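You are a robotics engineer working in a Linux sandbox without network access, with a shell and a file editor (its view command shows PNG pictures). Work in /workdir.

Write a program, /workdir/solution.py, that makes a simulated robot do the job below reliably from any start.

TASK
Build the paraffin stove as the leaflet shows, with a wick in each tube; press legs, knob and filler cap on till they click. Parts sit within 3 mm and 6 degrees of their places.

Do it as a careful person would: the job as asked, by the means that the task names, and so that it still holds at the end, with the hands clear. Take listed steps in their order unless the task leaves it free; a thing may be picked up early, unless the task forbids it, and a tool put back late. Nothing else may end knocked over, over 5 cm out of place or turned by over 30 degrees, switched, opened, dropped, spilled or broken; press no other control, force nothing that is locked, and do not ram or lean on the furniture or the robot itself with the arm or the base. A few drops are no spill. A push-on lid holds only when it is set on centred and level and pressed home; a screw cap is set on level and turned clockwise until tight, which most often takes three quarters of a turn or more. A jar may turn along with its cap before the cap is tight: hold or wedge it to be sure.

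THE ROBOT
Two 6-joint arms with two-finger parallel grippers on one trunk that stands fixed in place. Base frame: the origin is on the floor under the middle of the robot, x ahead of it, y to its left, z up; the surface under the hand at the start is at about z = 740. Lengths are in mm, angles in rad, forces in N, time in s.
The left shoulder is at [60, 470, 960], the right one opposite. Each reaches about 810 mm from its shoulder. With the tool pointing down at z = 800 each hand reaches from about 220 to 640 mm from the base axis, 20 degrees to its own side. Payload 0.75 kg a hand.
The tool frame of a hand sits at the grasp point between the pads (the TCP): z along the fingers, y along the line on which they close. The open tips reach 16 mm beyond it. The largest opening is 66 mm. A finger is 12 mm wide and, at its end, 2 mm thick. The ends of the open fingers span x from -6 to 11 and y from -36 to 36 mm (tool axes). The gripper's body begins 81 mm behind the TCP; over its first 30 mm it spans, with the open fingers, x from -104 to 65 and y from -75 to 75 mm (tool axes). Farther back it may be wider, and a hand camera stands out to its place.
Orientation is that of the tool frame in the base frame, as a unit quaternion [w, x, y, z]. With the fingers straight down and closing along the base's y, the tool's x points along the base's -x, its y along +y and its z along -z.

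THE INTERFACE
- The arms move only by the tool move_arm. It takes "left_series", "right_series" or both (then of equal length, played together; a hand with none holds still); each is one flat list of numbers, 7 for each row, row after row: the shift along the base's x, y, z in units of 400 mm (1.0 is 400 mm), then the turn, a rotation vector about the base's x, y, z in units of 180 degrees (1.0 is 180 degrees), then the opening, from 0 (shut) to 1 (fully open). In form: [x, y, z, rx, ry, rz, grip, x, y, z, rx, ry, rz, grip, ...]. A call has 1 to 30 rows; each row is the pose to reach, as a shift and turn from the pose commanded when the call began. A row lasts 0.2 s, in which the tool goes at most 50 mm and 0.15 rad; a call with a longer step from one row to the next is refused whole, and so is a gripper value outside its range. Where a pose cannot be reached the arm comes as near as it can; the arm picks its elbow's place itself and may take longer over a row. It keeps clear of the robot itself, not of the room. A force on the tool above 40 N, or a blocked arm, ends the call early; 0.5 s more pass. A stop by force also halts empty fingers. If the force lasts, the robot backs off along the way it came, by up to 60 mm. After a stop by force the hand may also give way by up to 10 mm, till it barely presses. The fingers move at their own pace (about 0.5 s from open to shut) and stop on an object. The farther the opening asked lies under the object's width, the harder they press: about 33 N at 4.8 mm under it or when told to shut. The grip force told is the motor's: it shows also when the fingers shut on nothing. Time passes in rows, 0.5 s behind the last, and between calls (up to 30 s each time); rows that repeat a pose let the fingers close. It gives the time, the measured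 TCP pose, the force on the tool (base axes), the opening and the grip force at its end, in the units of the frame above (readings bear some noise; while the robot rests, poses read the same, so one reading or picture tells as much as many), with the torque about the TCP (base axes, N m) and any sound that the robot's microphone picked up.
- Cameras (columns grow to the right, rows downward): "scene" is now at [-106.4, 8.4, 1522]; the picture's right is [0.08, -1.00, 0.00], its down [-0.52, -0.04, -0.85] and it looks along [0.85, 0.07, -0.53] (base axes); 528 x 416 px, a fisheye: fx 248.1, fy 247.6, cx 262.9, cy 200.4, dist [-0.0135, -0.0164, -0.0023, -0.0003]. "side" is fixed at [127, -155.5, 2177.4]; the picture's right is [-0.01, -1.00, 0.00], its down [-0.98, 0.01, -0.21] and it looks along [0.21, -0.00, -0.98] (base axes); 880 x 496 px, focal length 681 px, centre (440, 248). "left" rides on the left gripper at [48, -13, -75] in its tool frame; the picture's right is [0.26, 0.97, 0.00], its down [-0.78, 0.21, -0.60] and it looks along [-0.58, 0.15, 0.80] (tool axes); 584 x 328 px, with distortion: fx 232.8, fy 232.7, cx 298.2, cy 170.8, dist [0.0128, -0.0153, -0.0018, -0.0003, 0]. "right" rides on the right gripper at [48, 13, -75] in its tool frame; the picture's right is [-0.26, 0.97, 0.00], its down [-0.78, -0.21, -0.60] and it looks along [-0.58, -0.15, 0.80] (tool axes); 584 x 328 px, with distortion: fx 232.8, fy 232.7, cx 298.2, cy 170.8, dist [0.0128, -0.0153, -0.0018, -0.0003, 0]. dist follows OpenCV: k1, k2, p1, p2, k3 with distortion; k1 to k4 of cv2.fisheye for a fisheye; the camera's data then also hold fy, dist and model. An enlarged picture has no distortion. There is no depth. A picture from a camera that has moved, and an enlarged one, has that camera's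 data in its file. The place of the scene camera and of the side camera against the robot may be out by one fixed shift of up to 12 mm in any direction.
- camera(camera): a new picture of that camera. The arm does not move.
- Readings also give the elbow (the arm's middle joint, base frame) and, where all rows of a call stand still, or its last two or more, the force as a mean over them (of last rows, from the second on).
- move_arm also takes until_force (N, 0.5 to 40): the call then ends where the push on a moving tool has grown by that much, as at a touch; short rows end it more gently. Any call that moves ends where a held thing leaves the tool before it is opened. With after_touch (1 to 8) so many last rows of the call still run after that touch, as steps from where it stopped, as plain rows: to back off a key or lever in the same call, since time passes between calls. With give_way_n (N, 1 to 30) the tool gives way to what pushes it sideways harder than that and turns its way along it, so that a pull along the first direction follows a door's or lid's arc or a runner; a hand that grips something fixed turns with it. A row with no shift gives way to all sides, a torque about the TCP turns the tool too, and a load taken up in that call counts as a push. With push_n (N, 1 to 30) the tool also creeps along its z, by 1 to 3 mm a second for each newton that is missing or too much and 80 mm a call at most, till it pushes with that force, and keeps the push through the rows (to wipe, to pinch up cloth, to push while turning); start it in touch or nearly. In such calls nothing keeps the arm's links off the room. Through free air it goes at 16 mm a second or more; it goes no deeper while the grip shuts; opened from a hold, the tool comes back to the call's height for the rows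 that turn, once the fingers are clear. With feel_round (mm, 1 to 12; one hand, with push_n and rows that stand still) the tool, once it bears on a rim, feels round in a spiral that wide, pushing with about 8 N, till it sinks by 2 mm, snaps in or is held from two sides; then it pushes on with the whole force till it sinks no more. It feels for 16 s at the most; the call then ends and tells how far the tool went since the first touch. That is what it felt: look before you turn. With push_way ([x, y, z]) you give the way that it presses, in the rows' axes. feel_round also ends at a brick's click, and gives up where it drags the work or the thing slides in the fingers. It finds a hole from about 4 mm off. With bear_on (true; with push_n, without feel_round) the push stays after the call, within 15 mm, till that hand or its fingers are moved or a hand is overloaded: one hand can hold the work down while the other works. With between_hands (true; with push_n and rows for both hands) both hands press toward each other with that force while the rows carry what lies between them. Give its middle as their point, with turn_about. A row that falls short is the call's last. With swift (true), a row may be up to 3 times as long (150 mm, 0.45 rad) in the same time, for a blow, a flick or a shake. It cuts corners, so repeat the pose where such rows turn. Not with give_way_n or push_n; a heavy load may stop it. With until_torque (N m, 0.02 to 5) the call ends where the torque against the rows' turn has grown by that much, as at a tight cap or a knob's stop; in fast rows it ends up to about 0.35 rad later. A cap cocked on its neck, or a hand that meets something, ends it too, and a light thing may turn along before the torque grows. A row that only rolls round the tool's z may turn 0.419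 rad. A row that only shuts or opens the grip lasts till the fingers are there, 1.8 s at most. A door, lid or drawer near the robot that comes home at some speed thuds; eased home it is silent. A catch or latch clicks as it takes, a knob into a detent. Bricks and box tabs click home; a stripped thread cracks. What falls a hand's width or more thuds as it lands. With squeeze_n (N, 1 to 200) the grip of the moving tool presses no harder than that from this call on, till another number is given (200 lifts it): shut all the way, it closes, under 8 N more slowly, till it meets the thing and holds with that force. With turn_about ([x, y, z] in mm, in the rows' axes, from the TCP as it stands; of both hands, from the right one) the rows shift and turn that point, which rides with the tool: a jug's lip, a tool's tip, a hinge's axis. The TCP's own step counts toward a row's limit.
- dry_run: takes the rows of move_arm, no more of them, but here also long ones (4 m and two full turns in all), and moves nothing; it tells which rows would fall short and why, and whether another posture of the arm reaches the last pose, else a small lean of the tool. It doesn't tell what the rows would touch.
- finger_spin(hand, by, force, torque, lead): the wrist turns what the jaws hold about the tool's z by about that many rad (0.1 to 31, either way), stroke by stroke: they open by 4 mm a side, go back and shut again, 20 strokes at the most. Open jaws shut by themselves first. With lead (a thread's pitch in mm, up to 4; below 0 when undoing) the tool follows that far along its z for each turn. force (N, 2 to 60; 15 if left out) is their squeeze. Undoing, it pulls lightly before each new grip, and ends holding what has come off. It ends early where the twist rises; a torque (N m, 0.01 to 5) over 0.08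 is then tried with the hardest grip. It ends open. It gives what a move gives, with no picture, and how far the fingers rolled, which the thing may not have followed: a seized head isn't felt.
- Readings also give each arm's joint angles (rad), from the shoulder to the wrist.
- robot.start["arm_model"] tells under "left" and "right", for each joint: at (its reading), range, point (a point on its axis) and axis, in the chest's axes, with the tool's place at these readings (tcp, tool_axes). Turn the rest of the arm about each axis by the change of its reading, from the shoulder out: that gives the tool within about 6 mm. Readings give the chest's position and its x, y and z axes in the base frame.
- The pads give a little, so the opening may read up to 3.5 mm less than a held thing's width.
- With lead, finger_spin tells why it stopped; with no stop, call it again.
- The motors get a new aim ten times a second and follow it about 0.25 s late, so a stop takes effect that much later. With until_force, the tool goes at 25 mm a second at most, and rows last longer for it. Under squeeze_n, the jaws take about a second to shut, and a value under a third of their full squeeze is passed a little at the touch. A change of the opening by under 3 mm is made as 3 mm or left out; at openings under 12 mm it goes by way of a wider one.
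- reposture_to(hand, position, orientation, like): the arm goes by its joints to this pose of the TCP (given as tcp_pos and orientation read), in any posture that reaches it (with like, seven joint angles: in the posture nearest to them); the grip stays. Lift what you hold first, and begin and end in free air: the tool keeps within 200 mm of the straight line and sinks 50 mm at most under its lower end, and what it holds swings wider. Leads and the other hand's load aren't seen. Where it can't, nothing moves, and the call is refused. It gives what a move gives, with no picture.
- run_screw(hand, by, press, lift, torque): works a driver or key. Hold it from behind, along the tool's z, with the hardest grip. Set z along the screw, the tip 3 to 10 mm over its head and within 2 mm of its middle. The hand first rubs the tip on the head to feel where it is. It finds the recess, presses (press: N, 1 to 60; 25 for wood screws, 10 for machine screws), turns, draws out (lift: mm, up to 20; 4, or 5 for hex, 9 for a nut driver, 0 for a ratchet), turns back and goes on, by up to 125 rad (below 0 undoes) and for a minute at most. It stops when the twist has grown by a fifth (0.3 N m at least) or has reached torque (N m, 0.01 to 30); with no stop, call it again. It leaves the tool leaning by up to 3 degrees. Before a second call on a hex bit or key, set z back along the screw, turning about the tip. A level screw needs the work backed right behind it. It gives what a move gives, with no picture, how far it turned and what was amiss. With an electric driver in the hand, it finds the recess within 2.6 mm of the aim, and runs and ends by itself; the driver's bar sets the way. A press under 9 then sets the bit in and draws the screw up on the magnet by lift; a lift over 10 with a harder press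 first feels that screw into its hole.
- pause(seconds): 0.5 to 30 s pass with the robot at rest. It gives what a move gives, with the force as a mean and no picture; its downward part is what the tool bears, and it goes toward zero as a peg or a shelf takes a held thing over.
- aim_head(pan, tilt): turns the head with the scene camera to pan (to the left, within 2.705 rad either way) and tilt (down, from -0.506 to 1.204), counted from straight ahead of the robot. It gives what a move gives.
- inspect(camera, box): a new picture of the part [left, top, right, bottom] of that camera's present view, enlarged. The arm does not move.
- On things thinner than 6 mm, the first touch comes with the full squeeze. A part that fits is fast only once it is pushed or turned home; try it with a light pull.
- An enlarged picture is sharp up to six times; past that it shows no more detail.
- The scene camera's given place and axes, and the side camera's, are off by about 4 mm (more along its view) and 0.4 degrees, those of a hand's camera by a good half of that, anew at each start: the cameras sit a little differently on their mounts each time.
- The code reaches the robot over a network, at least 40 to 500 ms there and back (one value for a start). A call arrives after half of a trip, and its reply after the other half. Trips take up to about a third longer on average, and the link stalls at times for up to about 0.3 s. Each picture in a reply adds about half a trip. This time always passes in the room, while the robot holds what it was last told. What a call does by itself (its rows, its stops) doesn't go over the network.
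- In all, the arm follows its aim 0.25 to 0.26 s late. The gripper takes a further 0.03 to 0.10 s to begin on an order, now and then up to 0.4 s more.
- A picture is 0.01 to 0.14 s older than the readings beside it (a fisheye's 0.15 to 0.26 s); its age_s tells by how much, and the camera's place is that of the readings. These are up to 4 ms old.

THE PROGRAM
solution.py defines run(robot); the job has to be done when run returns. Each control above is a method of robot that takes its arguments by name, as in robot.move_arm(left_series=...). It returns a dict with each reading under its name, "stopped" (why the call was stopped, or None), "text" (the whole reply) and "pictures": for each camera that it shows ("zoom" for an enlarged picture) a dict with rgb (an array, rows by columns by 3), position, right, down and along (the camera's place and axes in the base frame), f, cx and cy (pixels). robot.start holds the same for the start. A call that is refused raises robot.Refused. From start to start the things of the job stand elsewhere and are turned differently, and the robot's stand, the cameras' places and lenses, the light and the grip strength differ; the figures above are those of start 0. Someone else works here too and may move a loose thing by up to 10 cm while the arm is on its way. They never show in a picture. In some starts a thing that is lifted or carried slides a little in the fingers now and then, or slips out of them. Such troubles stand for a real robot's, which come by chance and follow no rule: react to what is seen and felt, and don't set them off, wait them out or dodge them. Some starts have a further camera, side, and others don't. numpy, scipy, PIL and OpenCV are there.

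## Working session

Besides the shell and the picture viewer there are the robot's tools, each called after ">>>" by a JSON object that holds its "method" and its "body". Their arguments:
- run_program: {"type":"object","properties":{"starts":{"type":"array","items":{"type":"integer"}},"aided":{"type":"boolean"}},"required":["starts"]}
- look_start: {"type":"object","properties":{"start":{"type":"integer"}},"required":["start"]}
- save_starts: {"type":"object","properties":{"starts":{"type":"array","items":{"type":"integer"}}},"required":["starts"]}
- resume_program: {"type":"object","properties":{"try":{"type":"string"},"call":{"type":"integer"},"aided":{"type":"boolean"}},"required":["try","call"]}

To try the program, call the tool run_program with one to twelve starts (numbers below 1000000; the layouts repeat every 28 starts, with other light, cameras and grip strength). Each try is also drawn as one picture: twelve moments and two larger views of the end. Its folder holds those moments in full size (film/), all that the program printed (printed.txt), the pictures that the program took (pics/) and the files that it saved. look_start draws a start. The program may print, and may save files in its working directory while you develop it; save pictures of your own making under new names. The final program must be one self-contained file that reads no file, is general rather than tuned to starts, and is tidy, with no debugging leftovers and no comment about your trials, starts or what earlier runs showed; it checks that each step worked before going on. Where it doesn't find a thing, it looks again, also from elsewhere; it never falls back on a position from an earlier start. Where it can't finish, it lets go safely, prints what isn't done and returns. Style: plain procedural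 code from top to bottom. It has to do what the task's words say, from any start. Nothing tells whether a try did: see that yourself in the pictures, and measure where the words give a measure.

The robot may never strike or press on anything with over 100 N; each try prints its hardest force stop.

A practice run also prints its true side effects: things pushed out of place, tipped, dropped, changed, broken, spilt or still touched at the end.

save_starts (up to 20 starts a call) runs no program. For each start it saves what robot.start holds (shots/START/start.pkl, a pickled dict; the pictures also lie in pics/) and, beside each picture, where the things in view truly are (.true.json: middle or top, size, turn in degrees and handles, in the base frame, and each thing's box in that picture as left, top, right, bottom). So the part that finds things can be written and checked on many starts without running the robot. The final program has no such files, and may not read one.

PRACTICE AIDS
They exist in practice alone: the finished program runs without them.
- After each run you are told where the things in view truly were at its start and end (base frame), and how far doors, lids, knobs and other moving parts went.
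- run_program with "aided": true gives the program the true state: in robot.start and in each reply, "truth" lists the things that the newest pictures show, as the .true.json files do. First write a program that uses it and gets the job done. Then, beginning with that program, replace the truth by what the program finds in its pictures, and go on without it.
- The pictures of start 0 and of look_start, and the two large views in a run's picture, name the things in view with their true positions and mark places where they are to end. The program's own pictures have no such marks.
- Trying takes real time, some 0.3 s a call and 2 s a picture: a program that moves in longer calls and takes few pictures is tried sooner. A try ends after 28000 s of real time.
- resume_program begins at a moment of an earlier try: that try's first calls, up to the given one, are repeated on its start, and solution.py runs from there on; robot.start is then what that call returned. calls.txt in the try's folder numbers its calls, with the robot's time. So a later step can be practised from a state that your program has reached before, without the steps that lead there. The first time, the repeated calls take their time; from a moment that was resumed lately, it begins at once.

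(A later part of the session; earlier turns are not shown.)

```bash
cd /workdir && cat src/a_core.py src/b_shapes.py
```

```text
"""Builds the paraffin stove: knob, filler cap, wicks, sleeves, wind shield, flame spreader, legs and pot stand.

All places are measured by fitting edge models of the parts to the pictures. Both arms are first calibrated on the
tank. One hand then carries a part while the other hand's camera watches it go in. Poses are 4 x 4 matrices in mm.
"""
import cv2
import numpy as np
from scipy.optimize import least_squares
from scipy.spatial.transform import Rotation


class Record:
    """A bundle of named values."""

    def __init__(self, **values):
        vars(self).update(values)


class Trouble(Exception):
    """A step did not work out."""


DEG = np.pi / 180
UP = np.array([0., 0., 1.])
RNG = np.random.default_rng(0)
WORLD = Record(robot=None, arms=[], things=[], built=[], tank=None, board=None, table=None, scene=None,
               scene_fix=np.eye(4), views=[], worker=None, current=None, doubtful=False)


# ---------------------------------------------------------------- poses

def shift(x, y=None, z=None):
    p = np.asarray(x, float) if y is None else np.stack(np.broadcast_arrays(x, y, z), -1)
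    T = np.tile(np.eye(4), p.shape[:-1] + (1, 1))
    T[..., :3, 3] = p
    return T


def spin(axis, angle):
    angle = np.asarray(angle, float)
    T = np.tile(np.eye(4), angle.shape + (1, 1))
    i, j = (axis + 1) % 3, (axis + 2) % 3
    T[..., i, i] = T[..., j, j] = np.cos(angle)
    T[..., j, i] = np.sin(angle)
    T[..., i, j] = -np.sin(angle)
    return T


def twist(x, pivot=np.zeros(3)):
    """Turns by the rotation vector x[3:] about the pivot and shifts by x[:3]."""
    T = np.eye(4)
    T[:3, :3] = Rotation.from_rotvec(x[3:]).as_matrix()
    T[:3, 3] = x[:3] + pivot - T[:3, :3] @ pivot
    return T


def gap(A, B, point=np.zeros(3)):
    """Shift of a body's point and turn of the body on the way from pose B to pose A."""
    return np.r_[carry(A, point) - carry(B, point), Rotation.from_matrix(A[:3, :3] @ B[:3, :3].T).as_rotvec()]


def inv(T):
    return np.linalg.inv(T)


def carry(T, points):
    points = np.asarray(points, float)
    if points.ndim == 1:
        return T[..., :3, :3] @ points + T[..., :3, 3]
    return points @ np.swapaxes(T[..., :3, :3], -1, -2) + T[..., None, :3, 3]


def norm(v):
    return np.linalg.norm(v, axis=-1)


def unit(v):
    return v / (norm(v)[..., None] + 1e-12)


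def polar(radius, angle, z=0.):
    return np.stack(np.broadcast_arrays(radius * np.cos(angle), radius * np.sin(angle), z), -1)


def swing(a, b, pivot):
    """The smallest turn about the pivot that takes direction a to direction b."""
    axis = np.cross(a, b)
    return twist(np.r_[0, 0, 0, unit(axis) * np.arctan2(norm(axis), a @ b)], pivot)


# ---------------------------------------------------------------- arm kinematics

JOINTS = [0, 1, 3, 4, 5, 6]
LOWEST = np.array([-1.9, -1.3, 0.35, -2.7, -1.75, -2.95])
HIGHEST = np.array([1.9, 1.15, 2.9, 2.7, 2.0, 2.95])
ELBOW = np.array([59.55, 0., 300.])
FOREARM, HAND, LONGEST = 300., 199.74, 592.
PAD = np.array([4., 0., 10.])
STIFFNESS = np.array([157., 200., 350., 50., 117., 25.])


def links(arm, q):
    """Upper arm, forearm and tool as the robot itself reckons them."""
    q = np.asarray(q)
    upper = shift(arm.shoulder) @ spin(2, q[..., 0]) @ spin(1, q[..., 1])
    fore = upper @ shift(ELBOW) @ spin(1, q[..., 2])
    wrist = fore @ shift(FOREARM * UP) @ spin(2, q[..., 3]) @ spin(1, q[..., 4]) @ spin(2, q[..., 5])
    return upper, fore, wrist @ shift(HAND * UP)


def tool_pose(arm, q=None):
    """Where the tool truly is."""
    return arm.base @ links(arm, (arm.q if q is None else q) + arm.offset)[2]


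def solve_read(arm, T, bend):
    """Joint angles for tool poses as the robot reckons them; bend is the sign of the wrist's pitch."""
    w = carry(T, -HAND * UP) - arm.shoulder
    d, upper = np.minimum(norm(w), 605.), norm(ELBOW)
    lean = np.arctan2(norm(w[..., :2]), w[..., 2])
    q1 = np.arctan2(w[..., 1], w[..., 0])
    q2 = lean - np.arccos(np.clip((upper ** 2 + d * d - FOREARM ** 2) / (2 * upper * d), -1, 1))
    q2 = q2 - np.arctan2(ELBOW[0], ELBOW[2])
    q3 = lean + np.arccos(np.clip((FOREARM ** 2 + d * d - upper ** 2) / (2 * FOREARM * d), -1, 1)) - q2
    M = spin(1, -q2 - q3) @ spin(2, -q1) @ T
    return np.stack([q1, q2, q3, np.arctan2(bend * M[..., 1, 2], bend * M[..., 0, 2]),
                     bend * np.arccos(np.clip(M[..., 2, 2], -1, 1)),
                     np.arctan2(bend * M[..., 2, 1], -bend * M[..., 2, 0])], -1)


def solve(arm, T, bend=None):
    """Joint angles that bring the tool truly to T."""
    bend = np.sign(arm.q[4] + arm.offset[4]) if bend is None else bend
    return solve_read(arm, inv(arm.base) @ T, bend) - arm.offset


def stretch(q):
    """Distance from shoulder to wrist."""
    fold = q[..., 2] - np.arctan2(ELBOW[0], ELBOW[2])
    return np.sqrt(ELBOW @ ELBOW + FOREARM ** 2 + 2 * norm(ELBOW) * FOREARM * np.cos(fold))


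def reachable(q, spare=0.):
    inside = ((q > LOWEST + spare) & (q < HIGHEST - spare)).all(-1)
    return inside & (stretch(q) < LONGEST - 100 * spare) & (np.abs(q[..., 4]) > 0.17 + spare)


def jacobian(arm, q, point=np.zeros(3)):
    here = links(arm, q)[2]
    return np.array([gap(T, here, point) for T in links(arm, q + 1e-5 * np.eye(6))[2]]).T * 1e5


# ---------------------------------------------------------------- shapes

def tube(inner, outer, low, high, x=0., y=0.):
    return shift(x, y, (low + high) / 2), (outer, outer, (high - low) / 2), inner


def block(x0, x1, y0, y1, low, high, turn=0.):
    centre = shift((x0 + x1) / 2, (y0 + y1) / 2, (low + high) / 2)
    return spin(2, turn) @ centre, ((x1 - x0) / 2, (y1 - y0) / 2, (high - low) / 2), -1.


def frame_lines(x0, x1, y0, y1, z):
    corners = [(x0, y0, z), (x1, y0, z), (x1, y1, z), (x0, y1, z)]
    return [(corners[i - 1], corners[i]) for i in range(4)]


def model(solids, rings=(), sides=(), lines=(), wires=(), colour=None):
    """Solids block the way and the view. Rings (radius, z, x, y), the outlines of upright round walls
    (radius, low, high, x, y), lines and rolled rims (radius, z) are what shows as edges. Beads stand for the
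    part while it is carried."""
    beads = []
    for T, half, inner in solids:
        for z in np.linspace(-half[2], half[2], int(half[2] / 11) + 2):
            if inner < 0:
                beads.append(carry(T, [[x, y, z] for x in (-half[0], 0, half[0]) for y in (-half[1], half[1])]))
                continue
            for r in [half[0]] + ([inner] if half[0] - 20 > inner > 20 else []):
                beads.append(carry(T, polar(r, np.linspace(0, 2 * np.pi, int(r / 3.3) + 4, endpoint=False), z)))
    beads = np.vstack(beads)
    return Record(solids=solids, rings=[(*r, 0, 0)[:4] for r in rings], sides=[(*s, 0, 0)[:5] for s in sides],
                  lines=np.array(lines, float).reshape(-1, 2, 3), wires=[(*w, 0, 0)[:4] for w in wires], colour=colour,
                  beads=beads, middle=(beads.min(0) + beads.max(0)) / 2, height=beads[:, 2].max(), radius=norm(beads[:, :2]).max())


TUBES = polar(38.5, (22.5 + 45 * np.arange(8)) * DEG)[:, :2]
SOCKETS = polar(88., np.array([0, 120, 240]) * DEG)[:, :2]
NECK, PIN = np.array([46., -79.7]), np.array([-108., 0.])
FINS = np.array([60, 180, 300]) * DEG

TANK = model(
    [tube(0, 112, 0, 44), tube(0, 104, 44, 54), tube(0, 85, 54, 61), tube(0, 74.5, 123, 126), tube(73, 74.5, 126, 132),
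     tube(52.5, 54, 126, 132), tube(0, 21, 126, 135), tube(0, 25, 126, 130), tube(7.8, 11, 54, 74, *NECK),
     tube(0, 3, 88, 102, *PIN), block(-119, -20, -6.5, 6.5, 85, 88)]
    + [tube(4.25, 6.8, 60, 128.5, *p) for p in TUBES] + [tube(5.25, 8.9, 54, 84, *p) for p in SOCKETS],
    rings=[(21, 135), (74.5, 132), (74.5, 123), (54, 132), (54, 126), (7.7, 74, *NECK), (10.9, 72.8, *NECK),
           (2, 102, *PIN), (3, 88, *PIN)]
    + [(r, z, *p) for p in TUBES for r, z in ((4.25, 126.8), (6.8, 128.5))]
    + [(r, z, *p) for p in SOCKETS for r, z in ((5.25, 82.7), (8.9, 84))],
    sides=[(112, 10, 30), (11, 62, 72, *NECK), (3, 89, 100, *PIN)] + [(8.9, 66, 82, *p) for p in SOCKETS],
    lines=frame_lines(-119, -20, -6.5, 6.5, 87.8))
WICK = model([tube(0, 4, 0, 83)], rings=[(3, 83), (3, 0)], sides=[(3.95, 1, 82)], colour='white')
LEG = model([tube(0, 5, 0, 166), tube(0, 3, 166, 177)], rings=[(2, 177), (5, 166), (4, 0)],
            sides=[(5, 1, 166), (3, 167, 176)])
KNOB = model([tube(0, 9.5, 0, 21), tube(0, 6.3, 21, 24)], rings=[(9.5, 0), (9.5, 21), (6.3, 24), (4, 0)],
             sides=[(9.5, 0, 21)], colour='red')
CAP = model([tube(0, 14.5, 0, 14.8), tube(0, 13.6, 14.8, 16)], rings=[(14.5, 0), (12, 0), (14.5, 14.8), (13.6, 16)],
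            sides=[(14.6, 0, 14.8)], colour='yellow')
INNER, OUTER, SHIELD = (model([tube(r - 0.6, r + 0.2, 0, h - 1)], sides=[(r, 4, h - 4)], wires=[(r, 1.2), (r, h - 1.2)])
                        for r, h in ((27.6, 85), (48.5, 90), (69.1, 92)))
SPREADER = model([tube(0, 25, 0, 8), tube(0, 29.5, 8, 10.4), tube(0, 7, 10.4, 26.4), tube(0, 5.5, 26.4, 28)],
                 rings=[(25, 1.2), (29.5, 8), (29.5, 10.4), (7, 10.4), (7, 26.4), (5.5, 28)], sides=[(7, 11, 26)])
STAND = model([tube(56, 100, 0, 4)] + [block(46.5, 97.5, -3, 3, 4, 23.5, a) for a in FINS],
              rings=[(100, 4), (56, 4), (100, 0), (56, 0)] + [(3.6, 4, *p) for p in SOCKETS],
              lines=[carry(spin(2, a), [[x, y, z], [97.5, y, z]])
                     for a in FINS for y in (-3, 3) for x, z in ((56, 4), (46.5, 23.5))]
              + [carry(spin(2, a), [[x, y, 4], [x, y, 23.5]]) for a in FINS for y in (-3, 3) for x in (46.5, 97.5)])
LEG_ENDS = model(LEG.solids, rings=LEG.rings, sides=[(5, 1, 14), (5, 152, 166), (3, 167, 176)])
SLENDER, SMALL = (WICK, LEG), (KNOB, CAP)
WICK_HOLES = [(x, y) for y in (-54, -18, 18, 54) for x in (-22.5, 22.5)]
LEG_HOLES = [(0, y) for y in (-40, 0, 40)]
WICK_RACK = model([block(-35, 35, -68, 68, 0, 30)], rings=[(3, 83, *p) for p in WICK_HOLES],
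                  sides=[(4, 31, 82, *p) for p in WICK_HOLES], lines=frame_lines(-35, 35, -68, 68, 30))
LEG_RACK = model([block(-14, 14, -56, 56, 0, 40)], rings=[(2.5, 177, *p) for p in LEG_HOLES],
                 sides=[(5, 41, 166, *p) for p in LEG_HOLES], lines=frame_lines(-14, 14, -56, 56, 40))
BATTENS = model([block(-85, 85, y - 5, y + 5, -12, 0) for y in (-40, 40)])
BOARD = model([block(-205, 135, -375, 379, -12, 0)], lines=frame_lines(-205, 135, -375, 379, 0))
TABLE = model([block(-240, 600, -800, 800, -60, -12), block(165, 400, -130, 600, -12, 330)])
CART = model([block(-400, 186, -610, 610, 0, 845)] + [tube(0, 120, 845, 870, 60, y) for y in (-470, 470)])

GRIPPER = np.array([(x, y, -87, 14) for x in (-6, 6) for y in np.linspace(-62, 62, 7)]
                   + [(x, y, z, 5.5) for x in (-14, 14) for y in (-72, -58, 58, 72) for z in (-77, -97)]
                   + [(x, side * y, -90, 10) for x, y in ((-19, 60), (-25, 42), (-28, 20)) for side in (1, -1)]
                   + [(x, y, z, 17) for x, z in ((-90, -110), (-72, -118)) for y in (-10, 10)]
                   + [(-45, 0, -121, 18), (-7, 0, -118, 28), (0, 0, -155, 36), (0, 0, -192, 37)], float)


def finger_edges(z):
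    """Back edge, front edge, inner face and outer face of a shut finger at z in the tool frame."""
    return (np.interp(z, [-75, -66, 16], [-26, -31, -1]), np.interp(z, [-75, -62, -50, -39, 16], [18, 30, 32, 22, 10]),
            0.102 * (16 - z), np.minimum(2 + 0.38 * (16 - z), 27))


def finger_balls():
    balls = []
    for z in (15, 11, 5, -3, -13, -26, -40, -54, -69):
        back, front, inner, outer = finger_edges(z)
        r = (outer - inner) / 2
        balls += [(x, side * (inner + r), z, r) for x in np.linspace(back + .7 * r, front - .7 * r, 3) for side in (1, -1)]
    return np.array(balls)


FINGERS = finger_balls()


def arm_balls(arm, q, width=None, load=None):
    """Balls (centres and radii) that cover hand, forearm, upper arm and load, for any number of postures."""
    upper, fore, tool = (arm.base @ T for T in links(arm, q + arm.offset))
    lens = arm.mount[:3, 3]
    groups = [(tool, np.vstack([FINGERS, GRIPPER, [*(lens + [4, 0, -7]), 14], [*(lens + [-17, 0, -11]), 8]])),
              (fore, np.array([(0, 0, z, 44 if z == 0 else 34) for z in np.linspace(0, 280, 8)])),
              (upper, np.array([(0, 0, z, 44) for z in np.linspace(0, 300, 7)] + [(0, 0, -50, 70)]))]
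    if load is not None:
        groups.append((tool, np.c_[load, np.zeros(len(load))]))
    centres = np.concatenate([carry(T, balls[:, :3]) for T, balls in groups], -2)
    half_open = np.asarray(arm.width if width is None else width)[..., None, None] / 2
    centres[..., :len(FINGERS), :] += half_open * np.sign(FINGERS[:, 1:2]) * tool[..., None, :3, 1]
    return centres, np.concatenate([balls[:, 3] for _, balls in groups])


def pack(bodies):
    """Solids of the bodies (model, pose), as arrays."""
    solids = [(T @ S, half, inner) for shape, T in bodies for S, half, inner in shape.solids]
    into = inv(np.array([s[0] for s in solids]))
    return Record(turn=into[:, :3, :3].transpose(2, 1, 0).reshape(3, -1).astype(np.float32),
                  move=into[:, :3, 3].T.astype(np.float32), half=np.array([s[1] for s in solids], np.float32).T,
                  inner=np.array([s[2] for s in solids], np.float32))


def pose_of(thing):
    return tool_pose(thing.arm) @ thing.hold if thing.arm else thing.pose


def room(*without, margin=0.):
    """All that is known to stand about, but for the things named; it may be made wider by a margin."""
    bodies = [(t.shape, pose_of(t)) for t in WORLD.things if t.pose is not None and t not in without]
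    solids = pack(bodies + [(CART, np.eye(4))])
    solids.half[:2] += margin
    return solids


def screens(*without):
    """What may stand in the way of a view."""
    return room(WORLD.board, WORLD.table, *without)


def local(points, solids):
    return (points.astype(np.float32) @ solids.turn).reshape(points.shape[:-1] + solids.move.shape) + solids.move


def distance(points, solids):
    """Distance from each point to the nearest solid."""
    flat, out = points.reshape(-1, 3), []
    for i in range(0, len(flat), 2000):
        p = local(flat[i:i + 2000], solids)
        r, d = np.sqrt(p[:, 0] ** 2 + p[:, 1] ** 2), np.abs(p) - solids.half
        wall = np.maximum(np.where(solids.inner > 0, solids.inner - r, -99), r - solids.half[0])
        d[:, 0] = np.where(solids.inner < 0, d[:, 0], wall)
        d[:, 1, solids.inner >= 0] = -99
        out.append((np.sqrt((np.maximum(d, 0) ** 2).sum(1)) + np.minimum(d.max(1), 0)).min(1))
    return np.concatenate(out).reshape(points.shape[:-1])


def blocked(points, eye, solids, skin=0.6):
    """Which points lie behind a solid, seen from the eye."""
    o = local(points, solids)
    d = local(eye, solids) - o + 1e-6
    half = solids.half - np.array([[skin / 2], [skin / 2], [skin / 3]])
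    a, b = (-half - o) / d, (half - o) / d
    near = np.maximum(np.minimum(a, b).max(1), skin / norm(points - eye)[:, None])
    far = np.minimum(np.maximum(a, b).min(1), 1)
    closest = np.clip(-(o[:, :2] * d[:, :2]).sum(1) / (d[:, :2] ** 2).sum(1), near, far)
    r_min, r_near, r_far = (np.hypot(o[:, 0] + t * d[:, 0], o[:, 1] + t * d[:, 1]) for t in (closest, near, far))
    in_wall = (r_min < half[0]) & (np.maximum(r_near, r_far) > solids.inner + skin / 2)
    return ((near < far) & ((solids.inner < 0) | in_wall)).any(1)


def shaded(points, eye, centres, radii):
    """Which points lie behind one of the balls, seen from the eye."""
    keep = norm(centres - eye) > radii + 4
    c, reach = centres[keep] - eye, norm(points - eye)[:, None]
    along = unit(points - eye) @ c.T
    t = np.clip(along, 0, reach)
    return ((c * c).sum(1) - 2 * t * along + t * t < (radii[keep] + 1.5) ** 2).any(1)
```

```bash
cd /workdir && cat src/c_vision.py src/e_calib.py
```

```text
# ---------------------------------------------------------------- pictures

def picture_pose(p):
    T = shift(p['position'])
    T[:3, :3] = Rotation.from_matrix(np.array([p['right'], p['down'], p['along']], float).T).as_matrix()
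    return T


def develop(p, arm):
    """A picture with its lens, its place and the arms as they stood."""
    pic = Record(rgb=np.asarray(p['rgb']), arm=arm, given=picture_pose(p), f=np.array([p['f'], p.get('fy', p['f'])]),
                 centre=np.array([p['cx'], p['cy']]), lens=p.get('model'), dist=p.get('dist'), fields={},
                 doubt=0.4 if arm else 1.5, fix=np.eye(4))
    if arm:
        arm.q = settle_reading(arm, arm.q, pic.given @ inv(arm.given_mount), 0.1)
        pic.q = arm.q
    pic.stance = [(a, a.q, a.width) for a in WORLD.arms]
    return pic


def photograph(arm, box=None):
    """A new picture from a hand's camera or, with no arm given, from the scene camera."""
    name = arm.side if arm else 'scene'
    if box is None:
        return develop(listen(WORLD.robot.camera(camera=name))['pictures'][name], arm)
    return develop(listen(WORLD.robot.inspect(camera=name, box=[int(b) for b in box]))['pictures']['zoom'], arm)


def camera_pose(pic):
    return pic.fix @ (tool_pose(pic.arm, pic.q) @ pic.arm.mount if pic.arm else WORLD.scene_fix @ pic.given)


def pixels(pic, points, camera=None):
    p = carry(inv(camera_pose(pic) if camera is None else camera), points)
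    flat = p[..., :2] / np.maximum(p[..., 2:], 1e-3)
    r = np.minimum(norm(flat), 50)[..., None] + 1e-9
    if pic.lens == 'fisheye':
        a = np.arctan(r)
        flat = unit(flat) * a * np.polyval([*pic.dist[::-1], 1], a * a)
    elif pic.lens:
        k1, k2, p1, p2, k3 = pic.dist
        r2, x, y = np.minimum(r * r, 3.), flat[..., :1], flat[..., 1:]
        skew = np.concatenate([2 * p1 * x * y + p2 * (r2 + 2 * x * x), p1 * (r2 + 2 * y * y) + 2 * p2 * x * y], -1)
        flat = flat * np.polyval([k3, k2, k1, 1], r2) + skew * (r2 < 3)
    return pic.centre + pic.f * flat


def in_frame(pic, uv, border=3):
    return ((uv > border) & (uv < np.array(pic.rgb.shape[1::-1]) - 1 - border)).all(-1)


def zoom(arm, points, margin):
    """An enlarged picture that shows the points with so many mm around them."""
    whole = arm.whole if arm else WORLD.scene
    camera = tool_pose(arm) @ arm.mount if arm else camera_pose(whole)
    around = np.vstack([np.eye(3), -np.eye(3)]) * margin
    uv = pixels(whole, (np.reshape(points, (-1, 1, 3)) + around).reshape(-1, 3), camera)
    size = np.array(whole.rgb.shape[1::-1], float)
    low, high = np.clip(uv.min(0), 0, size), np.clip(uv.max(0), 0, size)
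    shape = size if arm else np.full(2, size[0])
    half = np.minimum(shape * np.clip(((high - low) / shape).max(), 1 / 6, 0.9), size) / 2
    middle = np.clip((low + high) / 2, half, size - half)
    return photograph(arm, np.r_[middle - half, middle + half].round())


def sample(image, uv):
    flat = np.clip(uv, -9, 9999).reshape(-1, 2).astype(np.float32)
    grid = np.resize(flat, (len(flat) // 1000 + 1, 1000, 2))
    values = cv2.remap(image, grid, None, cv2.INTER_LINEAR)
    return values.reshape(-1, *image.shape[2:])[:len(flat)].reshape(uv.shape[:-1] + image.shape[2:])


def edge_field(pic, blur):
    """Thin edges as vectors of twice their angle, spread over so many pixels."""
    if 'thin' not in pic.fields:
        tone = cv2.GaussianBlur(np.sqrt(pic.rgb.astype(np.float32) + 4), (0, 0), 0.9)
        gx, gy = cv2.Sobel(tone, -1, 1, 0) / 8, cv2.Sobel(tone, -1, 0, 1) / 8
        z = ((gx + 1j * gy) ** 2).sum(2)
        strength, angle = np.abs(z).astype(np.float32), np.angle(z) / 2
        here = np.dstack(np.meshgrid(np.arange(z.shape[1]), np.arange(z.shape[0])))
        step = np.dstack([np.cos(angle), np.sin(angle)])
        crest = (strength >= sample(strength, here + step)) & (strength >= sample(strength, here - step))
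        pic.grain = 3 * np.sqrt(np.percentile(strength, 35)) + 0.04
        z = z * crest / (strength + pic.grain ** 2)
        pic.fields.update(tone=tone, thin=np.dstack([z.real, z.imag]).astype(np.float32))
    if blur not in pic.fields:
        pic.fields[blur] = cv2.GaussianBlur(pic.fields['thin'], (0, 0), blur) * np.float32(2.5 * blur)
    return pic.fields[blur]


def edge_score(pic, uv, normals, blur):
    doubled = np.stack([normals[..., 0] ** 2 - normals[..., 1] ** 2, 2 * normals[..., 0] * normals[..., 1]], -1)
    return np.clip((sample(edge_field(pic, blur), uv) * doubled).sum(-1), -0.3, 1)


def tint(shape, pic, uv):
    """How strongly the picture shows the model's colour at these pixels; above 0 is enough."""
    if shape.colour is None:
        return np.zeros(uv.shape[:-1])
    if shape.colour not in pic.fields:
        r, g, b = cv2.GaussianBlur(pic.rgb.astype(np.float32), (0, 0), 1.5).transpose(2, 0, 1)
        pic.fields[shape.colour] = {'red': (r - np.maximum(g, b)) / (r + 15) - 0.45,
                                    'yellow': (g - b - np.abs(r - g)) / (g + 15) - 0.25,
                                    'white': np.log((b + 10) / (cv2.blur(b, (61, 61)) + 10)) / 3}[shape.colour]
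    return np.clip(sample(pic.fields[shape.colour], uv), -0.5, 0.2)


def core(shape):
    """Some points inside a round, solid part."""
    return polar(0.4 * shape.radius, np.arange(7) * 2.4, np.linspace(0.2, 0.8, 7) * shape.height)


def outline(shape, eye, spacing):
    """Points on the model's edges with their directions, for an eye in the model's frame."""
    points, ways = [], []
    lines = list(shape.lines)
    for r, z, x, y in shape.rings:
        a = np.linspace(0, 2 * np.pi, int(np.clip(2 * np.pi * r / spacing, 6, 22 + r)), endpoint=False)
        points.append(polar(r, a, z) + [x, y, 0])
        ways.append(polar(1, a + np.pi / 2))
    for r, z, x, y in shape.wires:
        a = np.linspace(0, 2 * np.pi, int(np.clip(2 * np.pi * r / spacing, 6, 22 + r)), endpoint=False)
        wire = polar(r, a, z) + [x, y, 0]
        across = 1.2 * unit(np.cross(polar(1, a + np.pi / 2), wire - eye))
        points += [wire + across, wire - across]
        ways += [polar(1, a + np.pi / 2)] * 2
    for r, low, high, x, y in shape.sides:
        d = eye[:2] - [x, y]
        for a in np.arctan2(d[1], d[0]) + np.array([1, -1]) * np.arccos(min(1, r / (norm(d) + 1e-6))):
            lines.append(polar(r, a, np.array([low, high])) + [x, y, 0])
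    for a, b in lines:
        n = int(np.clip(norm(b - a) / spacing, 2, 40))
        points.append(a + np.outer((np.arange(n) + .5) / n, b - a))
        ways.append(np.tile(unit(b - a), (n, 1)))
    return np.vstack(points), np.vstack(ways)


def robot_balls(stance):
    balls = [arm_balls(arm, q, width) for arm, q, width in stance]
    return np.vstack([b[0] for b in balls]), np.concatenate([b[1] for b in balls])


def sightings(shape, T, pic, others):
    """The edge points that the picture should show, and how they move in it with the model's pose."""
    camera, pivot = camera_pose(pic), carry(T, shape.middle)
    eye = camera[:3, 3]
    scale = pic.f[0] / max(norm(pivot - eye), 50)
    points, ways = outline(shape, carry(inv(T), eye), 5 / scale)
    points, ways = carry(T, points), ways @ T[:3, :3].T
    keep = in_frame(pic, pixels(pic, points, camera)) & (np.abs((ways * unit(points - eye)).sum(1)) < 0.97)
    if others is not None:
        keep &= ~blocked(points, eye, pack([(shape, T)])) & ~blocked(points, eye, others)
        keep &= ~shaded(points, eye, *robot_balls(pic.stance))
    points, ways = points[keep], ways[keep]
    uv = pixels(pic, points, camera)
    slope = np.stack([pixels(pic, points + 0.01 * e, camera) - uv for e in np.eye(3)], -1) * 100
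    along = unit((slope @ ways[..., None])[..., 0])
    J = np.concatenate([slope, np.cross((points - pivot)[:, None], slope)], -1)
    return Record(pic=pic, uv=uv, normals=along[:, ::-1] * [1, -1], J=J, scale=scale, slip=pic.doubt * scale)


def slack(shifts, turns, point=None, axes=np.eye(3)):
    """How unsure a pose is: mm along and degrees about the axes, turning about the point or the model's middle."""
    return [(np.broadcast_to(shifts, 3), np.broadcast_to(turns, 3) * DEG, point, axes)]


def spread(slacks, pivot):
    columns = []
    for shifts, turns, point, axes in slacks:
        lever = np.zeros(3) if point is None else pivot - point
        columns += [np.r_[a * s, 0, 0, 0] for a, s in zip(axes.T, shifts)]
        columns += [np.r_[np.cross(a, lever), a] * t for a, t in zip(axes.T, turns)]
    return np.linalg.cholesky(np.transpose(columns) @ np.array(columns) + np.diag([1e-6] * 3 + [1e-10] * 3))


def stacked(seen, L):
    """Pixel shifts for all unknowns: the pose, and a small shift of each picture."""
    for i, s in enumerate(seen):
        s.A = np.concatenate([s.J @ L, np.zeros((len(s.uv), 2, 2 * len(seen)))], -1)
        s.A[:, :, 6 + 2 * i:8 + 2 * i] = s.slip * np.eye(2)
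    return np.vstack([(s.A * s.normals[..., None]).sum(1) for s in seen])


def climb(seen, L, start):
    """Random search from many guesses, on ever sharper edges, for the pose that suits the pictures best."""
    across = stacked(seen, L)
    metric, stride = across.T @ across / len(across), len(across) // 260 + 1

    def merit(x, blur):
        total = [edge_score(s.pic, s.uv[::stride] + np.tensordot(x, s.A[::stride], (-1, -1)), s.normals[::stride], blur)
                 for s in seen]
        return np.concatenate(total, -1).mean(-1) - 0.004 * (x * x).sum(-1)

    wander = np.sqrt(np.trace(metric))
    blurs = [b for b in (12, 6, 3, 1.5) if b < max(wander / 3.5, 3.1)]
    x = np.vstack([start, 1.2 * RNG.normal(size=(1500, len(start)))])
    x = x[np.r_[0, np.argsort(-merit(x, blurs[0]))[:31]]]
    for blur in blurs:
        step = np.linalg.cholesky(np.linalg.inv(metric / (0.6 * blur) ** 2 + 5 * np.eye(len(start))))
        for size in (1, 1, 0.7, 0.7, 0.4):
            tries = x[:, None] + size * RNG.normal(size=(len(x), 14, len(start))) @ step.T
            tries[:, 0] = x
            merits = merit(tries, blur)
            x = tries[np.arange(len(x)), merits.argmax(1)]
        x = x[np.argsort(-merits.max(1))[:max(8, len(x) * 2 // 3)]]
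    return x[0]


def nearest_edges(s, uv, reach):
    """For each point the way along its normal to the best edge nearby, and a weight."""
    edge_field(s.pic, 1.5)
    steps = np.arange(-reach - 1, reach + 1.01, 0.5)
    line = uv[:, None] + steps[:, None] * s.normals[:, None]
    tone = sum(sample(s.pic.fields['tone'], line + k * s.normals[:, None, ::-1] * [1, -1]) for k in (-1.5, 0, 1.5)) / 3
    g = norm(tone[:, 2:] - tone[:, :-2])
    left, mid, right = g[:, :-2], g[:, 1:-1], g[:, 2:]
    merit = mid * (mid >= left) * (mid >= right) * np.exp(-(steps[2:-2] / reach) ** 2 * 1.5)
    pick = np.arange(len(uv)), merit.argmax(1)
    bend = np.minimum(left[pick] - 2 * mid[pick] + right[pick], -1e-6)
    way = steps[2:-2][pick[1]] + 0.5 * np.clip(0.5 * (left[pick] - right[pick]) / bend, -1, 1)
    return way, (merit[pick] > 0) * mid[pick] ** 2 / (mid[pick] ** 2 + s.pic.grain ** 2) * in_frame(s.pic, uv)


def fit(shape, guess, slacks, pics, others):
    """The model's pose by the pictures, with a score from 0 to 1 for how well its edges are borne out."""
    pivot = carry(guess, shape.middle)
    L = spread(slacks, pivot)
    x, T = np.zeros(6 + 2 * len(pics)), guess
    for reach in (None, None, 3, 2, 2):
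        seen = [sightings(shape, T, pic, others) for pic in pics]
        if sum(len(s.uv) for s in seen) < 10:
            return Record(pose=guess, score=0., count=0, seen=seen)
        across = stacked(seen, L)
        for s in seen:
            s.uv = s.uv - s.A[..., :6] @ x[:6]
        if reach is None:
            x = climb(seen, L, x)
        else:
            found = [nearest_edges(s, s.uv + s.A @ x, reach) for s in seen]
            goal = across @ x + np.concatenate([f[0] for f in found])
            noise = np.concatenate([np.full(len(s.uv), np.hypot(0.5, 0.12 * s.scale)) for s in seen])
            for _ in range(6):
                weight = np.concatenate([f[1] for f in found]) / (noise ** 2 + (across @ x - goal) ** 2) / 3
                info = across.T @ (across * weight[:, None])
                x = np.linalg.solve(info + np.eye(len(x)), across.T @ (weight * goal))
        T = twist(L @ x[:6], pivot) @ guess
    scores = np.concatenate([edge_score(s.pic, s.uv + s.A @ x, s.normals, 1.5) for s in seen])
    return Record(pose=T, score=scores.mean(), count=len(scores), seen=seen, x=x, stray=norm(x[:6]),
                  cover=L @ np.linalg.inv(info + np.eye(len(x)))[:6, :6] @ L.T)


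# ---------------------------------------------------------------- calibration

FINGER_EDGES = [[(9.8, 33, 16), (-0.9, 33, 16)], [(-0.9, 33, 16), (-19.4, 38.2, -35)], [(8.5, 37.6, 15), (19.4, 58.4, -37)]]
OPEN_FINGERS = model([tube(0, 1, 0, 1)], lines=np.vstack([FINGER_EDGES, np.multiply(FINGER_EDGES, [1, -1, 1])]))


def find_mount(arm, pic):
    """How the camera sits on the hand, by the outline of the open fingers."""
    tool = tool_pose(arm, pic.q)
    pic.doubt = 0.
    seen = fit(OPEN_FINGERS, tool, slack([1.7, 1.7, 3], 0.2, camera_pose(pic)[:3, 3], tool[:3, :3]), [pic], None)
    pic.doubt = 0.4
    arm.mount_slack = np.array([0.3] * 3 + [0.15 * DEG] * 3) if seen.score > 0.5 else np.array([2.] * 3 + [0.2 * DEG] * 3)
    arm.mount = arm.mount_guess = inv(seen.pose) @ camera_pose(pic) if seen.score > 0.5 else arm.mount
    return seen


def adjust():
    """Fits the arms' bases, joint zeros and camera mounts, and the tank's place, to all views of the tank."""
    arm_slack = np.r_[[5.] * 3, [0.5 * DEG] * 3, np.array([1, 1, 1, 2.5, 2.5, 2.5]) * DEG]
    first, before = WORLD.tank_guess, WORLD.tank.pose

    def misses(x):
        for arm, y in zip(WORLD.arms, x[4:].reshape(2, 18)):
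            y = y * np.r_[arm_slack, arm.mount_slack]
            arm.base, arm.offset = twist(y[:6], arm.shoulder), y[6:12]
            arm.mount = arm.mount_guess @ twist(y[12:])
        WORLD.tank.pose = twist(np.r_[x[:3] * 15, 0, 0, x[3] * 5 * DEG], first[:3, 3]) @ first
        out = [v.weight @ gap(tool_pose(v.arm, v.q) @ v.arm.mount @ v.tank, WORLD.tank.pose, TANK.middle)
               for v in WORLD.views]
        return np.concatenate([r / (1 + (r @ r) / 60) ** 0.25 for r in out] + [x])

    WORLD.errors = least_squares(misses, WORLD.errors, max_nfev=12).x
    misfit = norm(misses(WORLD.errors)[:6 * len(WORLD.views)].reshape(-1, 6))
    change = WORLD.tank.pose @ inv(before)
    WORLD.scene_fix = change @ WORLD.scene_fix
    for thing in WORLD.things:
        if thing.pose is not None and thing is not WORLD.tank:
            thing.pose = change @ thing.pose
    return misfit


def note_view(pic, seen):
    camera, pivot = camera_pose(pic), carry(seen.pose, TANK.middle)
    floor = spread(slack(0.15, 0.08) + slack(0.1, 0.04, camera[:3, 3]), pivot)
    weight = inv(np.linalg.cholesky(seen.cover + floor @ floor.T))
    WORLD.views.append(Record(arm=pic.arm, q=pic.q, tank=inv(camera) @ seen.pose, weight=weight))


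def calibrate(arm):
    """Looks at the tank from many postures and learns where the hand truly is."""
    tank = WORLD.tank
    lever = np.array([2, 2, 2, 1, 1.5, 0.6])
    taken, blind = [], 0
    for _ in range(16):
        target = carry(tank.pose, [0, 0, 105])
        options = lookouts(arm, target, (190, 300), (15 * DEG, 62 * DEG), spare=75 if len(taken) < 3 else 45)
        if not len(options):
            continue
        novelty = np.min([norm((options - q) * lever) for q in taken], 0) if taken else 0
        travel(arm, options[np.argmax(novelty - 0.35 * norm((options - arm.q) * lever))])
        steady(arm)
        doubt = 1 / (1 + len(taken))
        pic = zoom(arm, target, 90 + 30 * doubt)
        wrist = carry(tool_pose(arm), -HAND * UP)
        pic.doubt = 0.
        seen = fit(TANK, tank.pose, slack(2 + 7 * doubt, 1 + doubt) + slack(0, 2.3 * doubt, wrist), [pic], screens(tank))
        if seen.score > 0.42 and seen.count > 120:
            taken.append(arm.q)
            note_view(pic, seen)
            misfit, blind = adjust(), -1
        blind += 1
        if len(taken) == 9 or blind == 3:
            break
    if len(taken) < 6 or blind == 3 or np.median(misfit[-len(taken):]) > 5:
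        raise Trouble(f'the {arm.side} arm could not be calibrated')
    arm.calibrated = True
```

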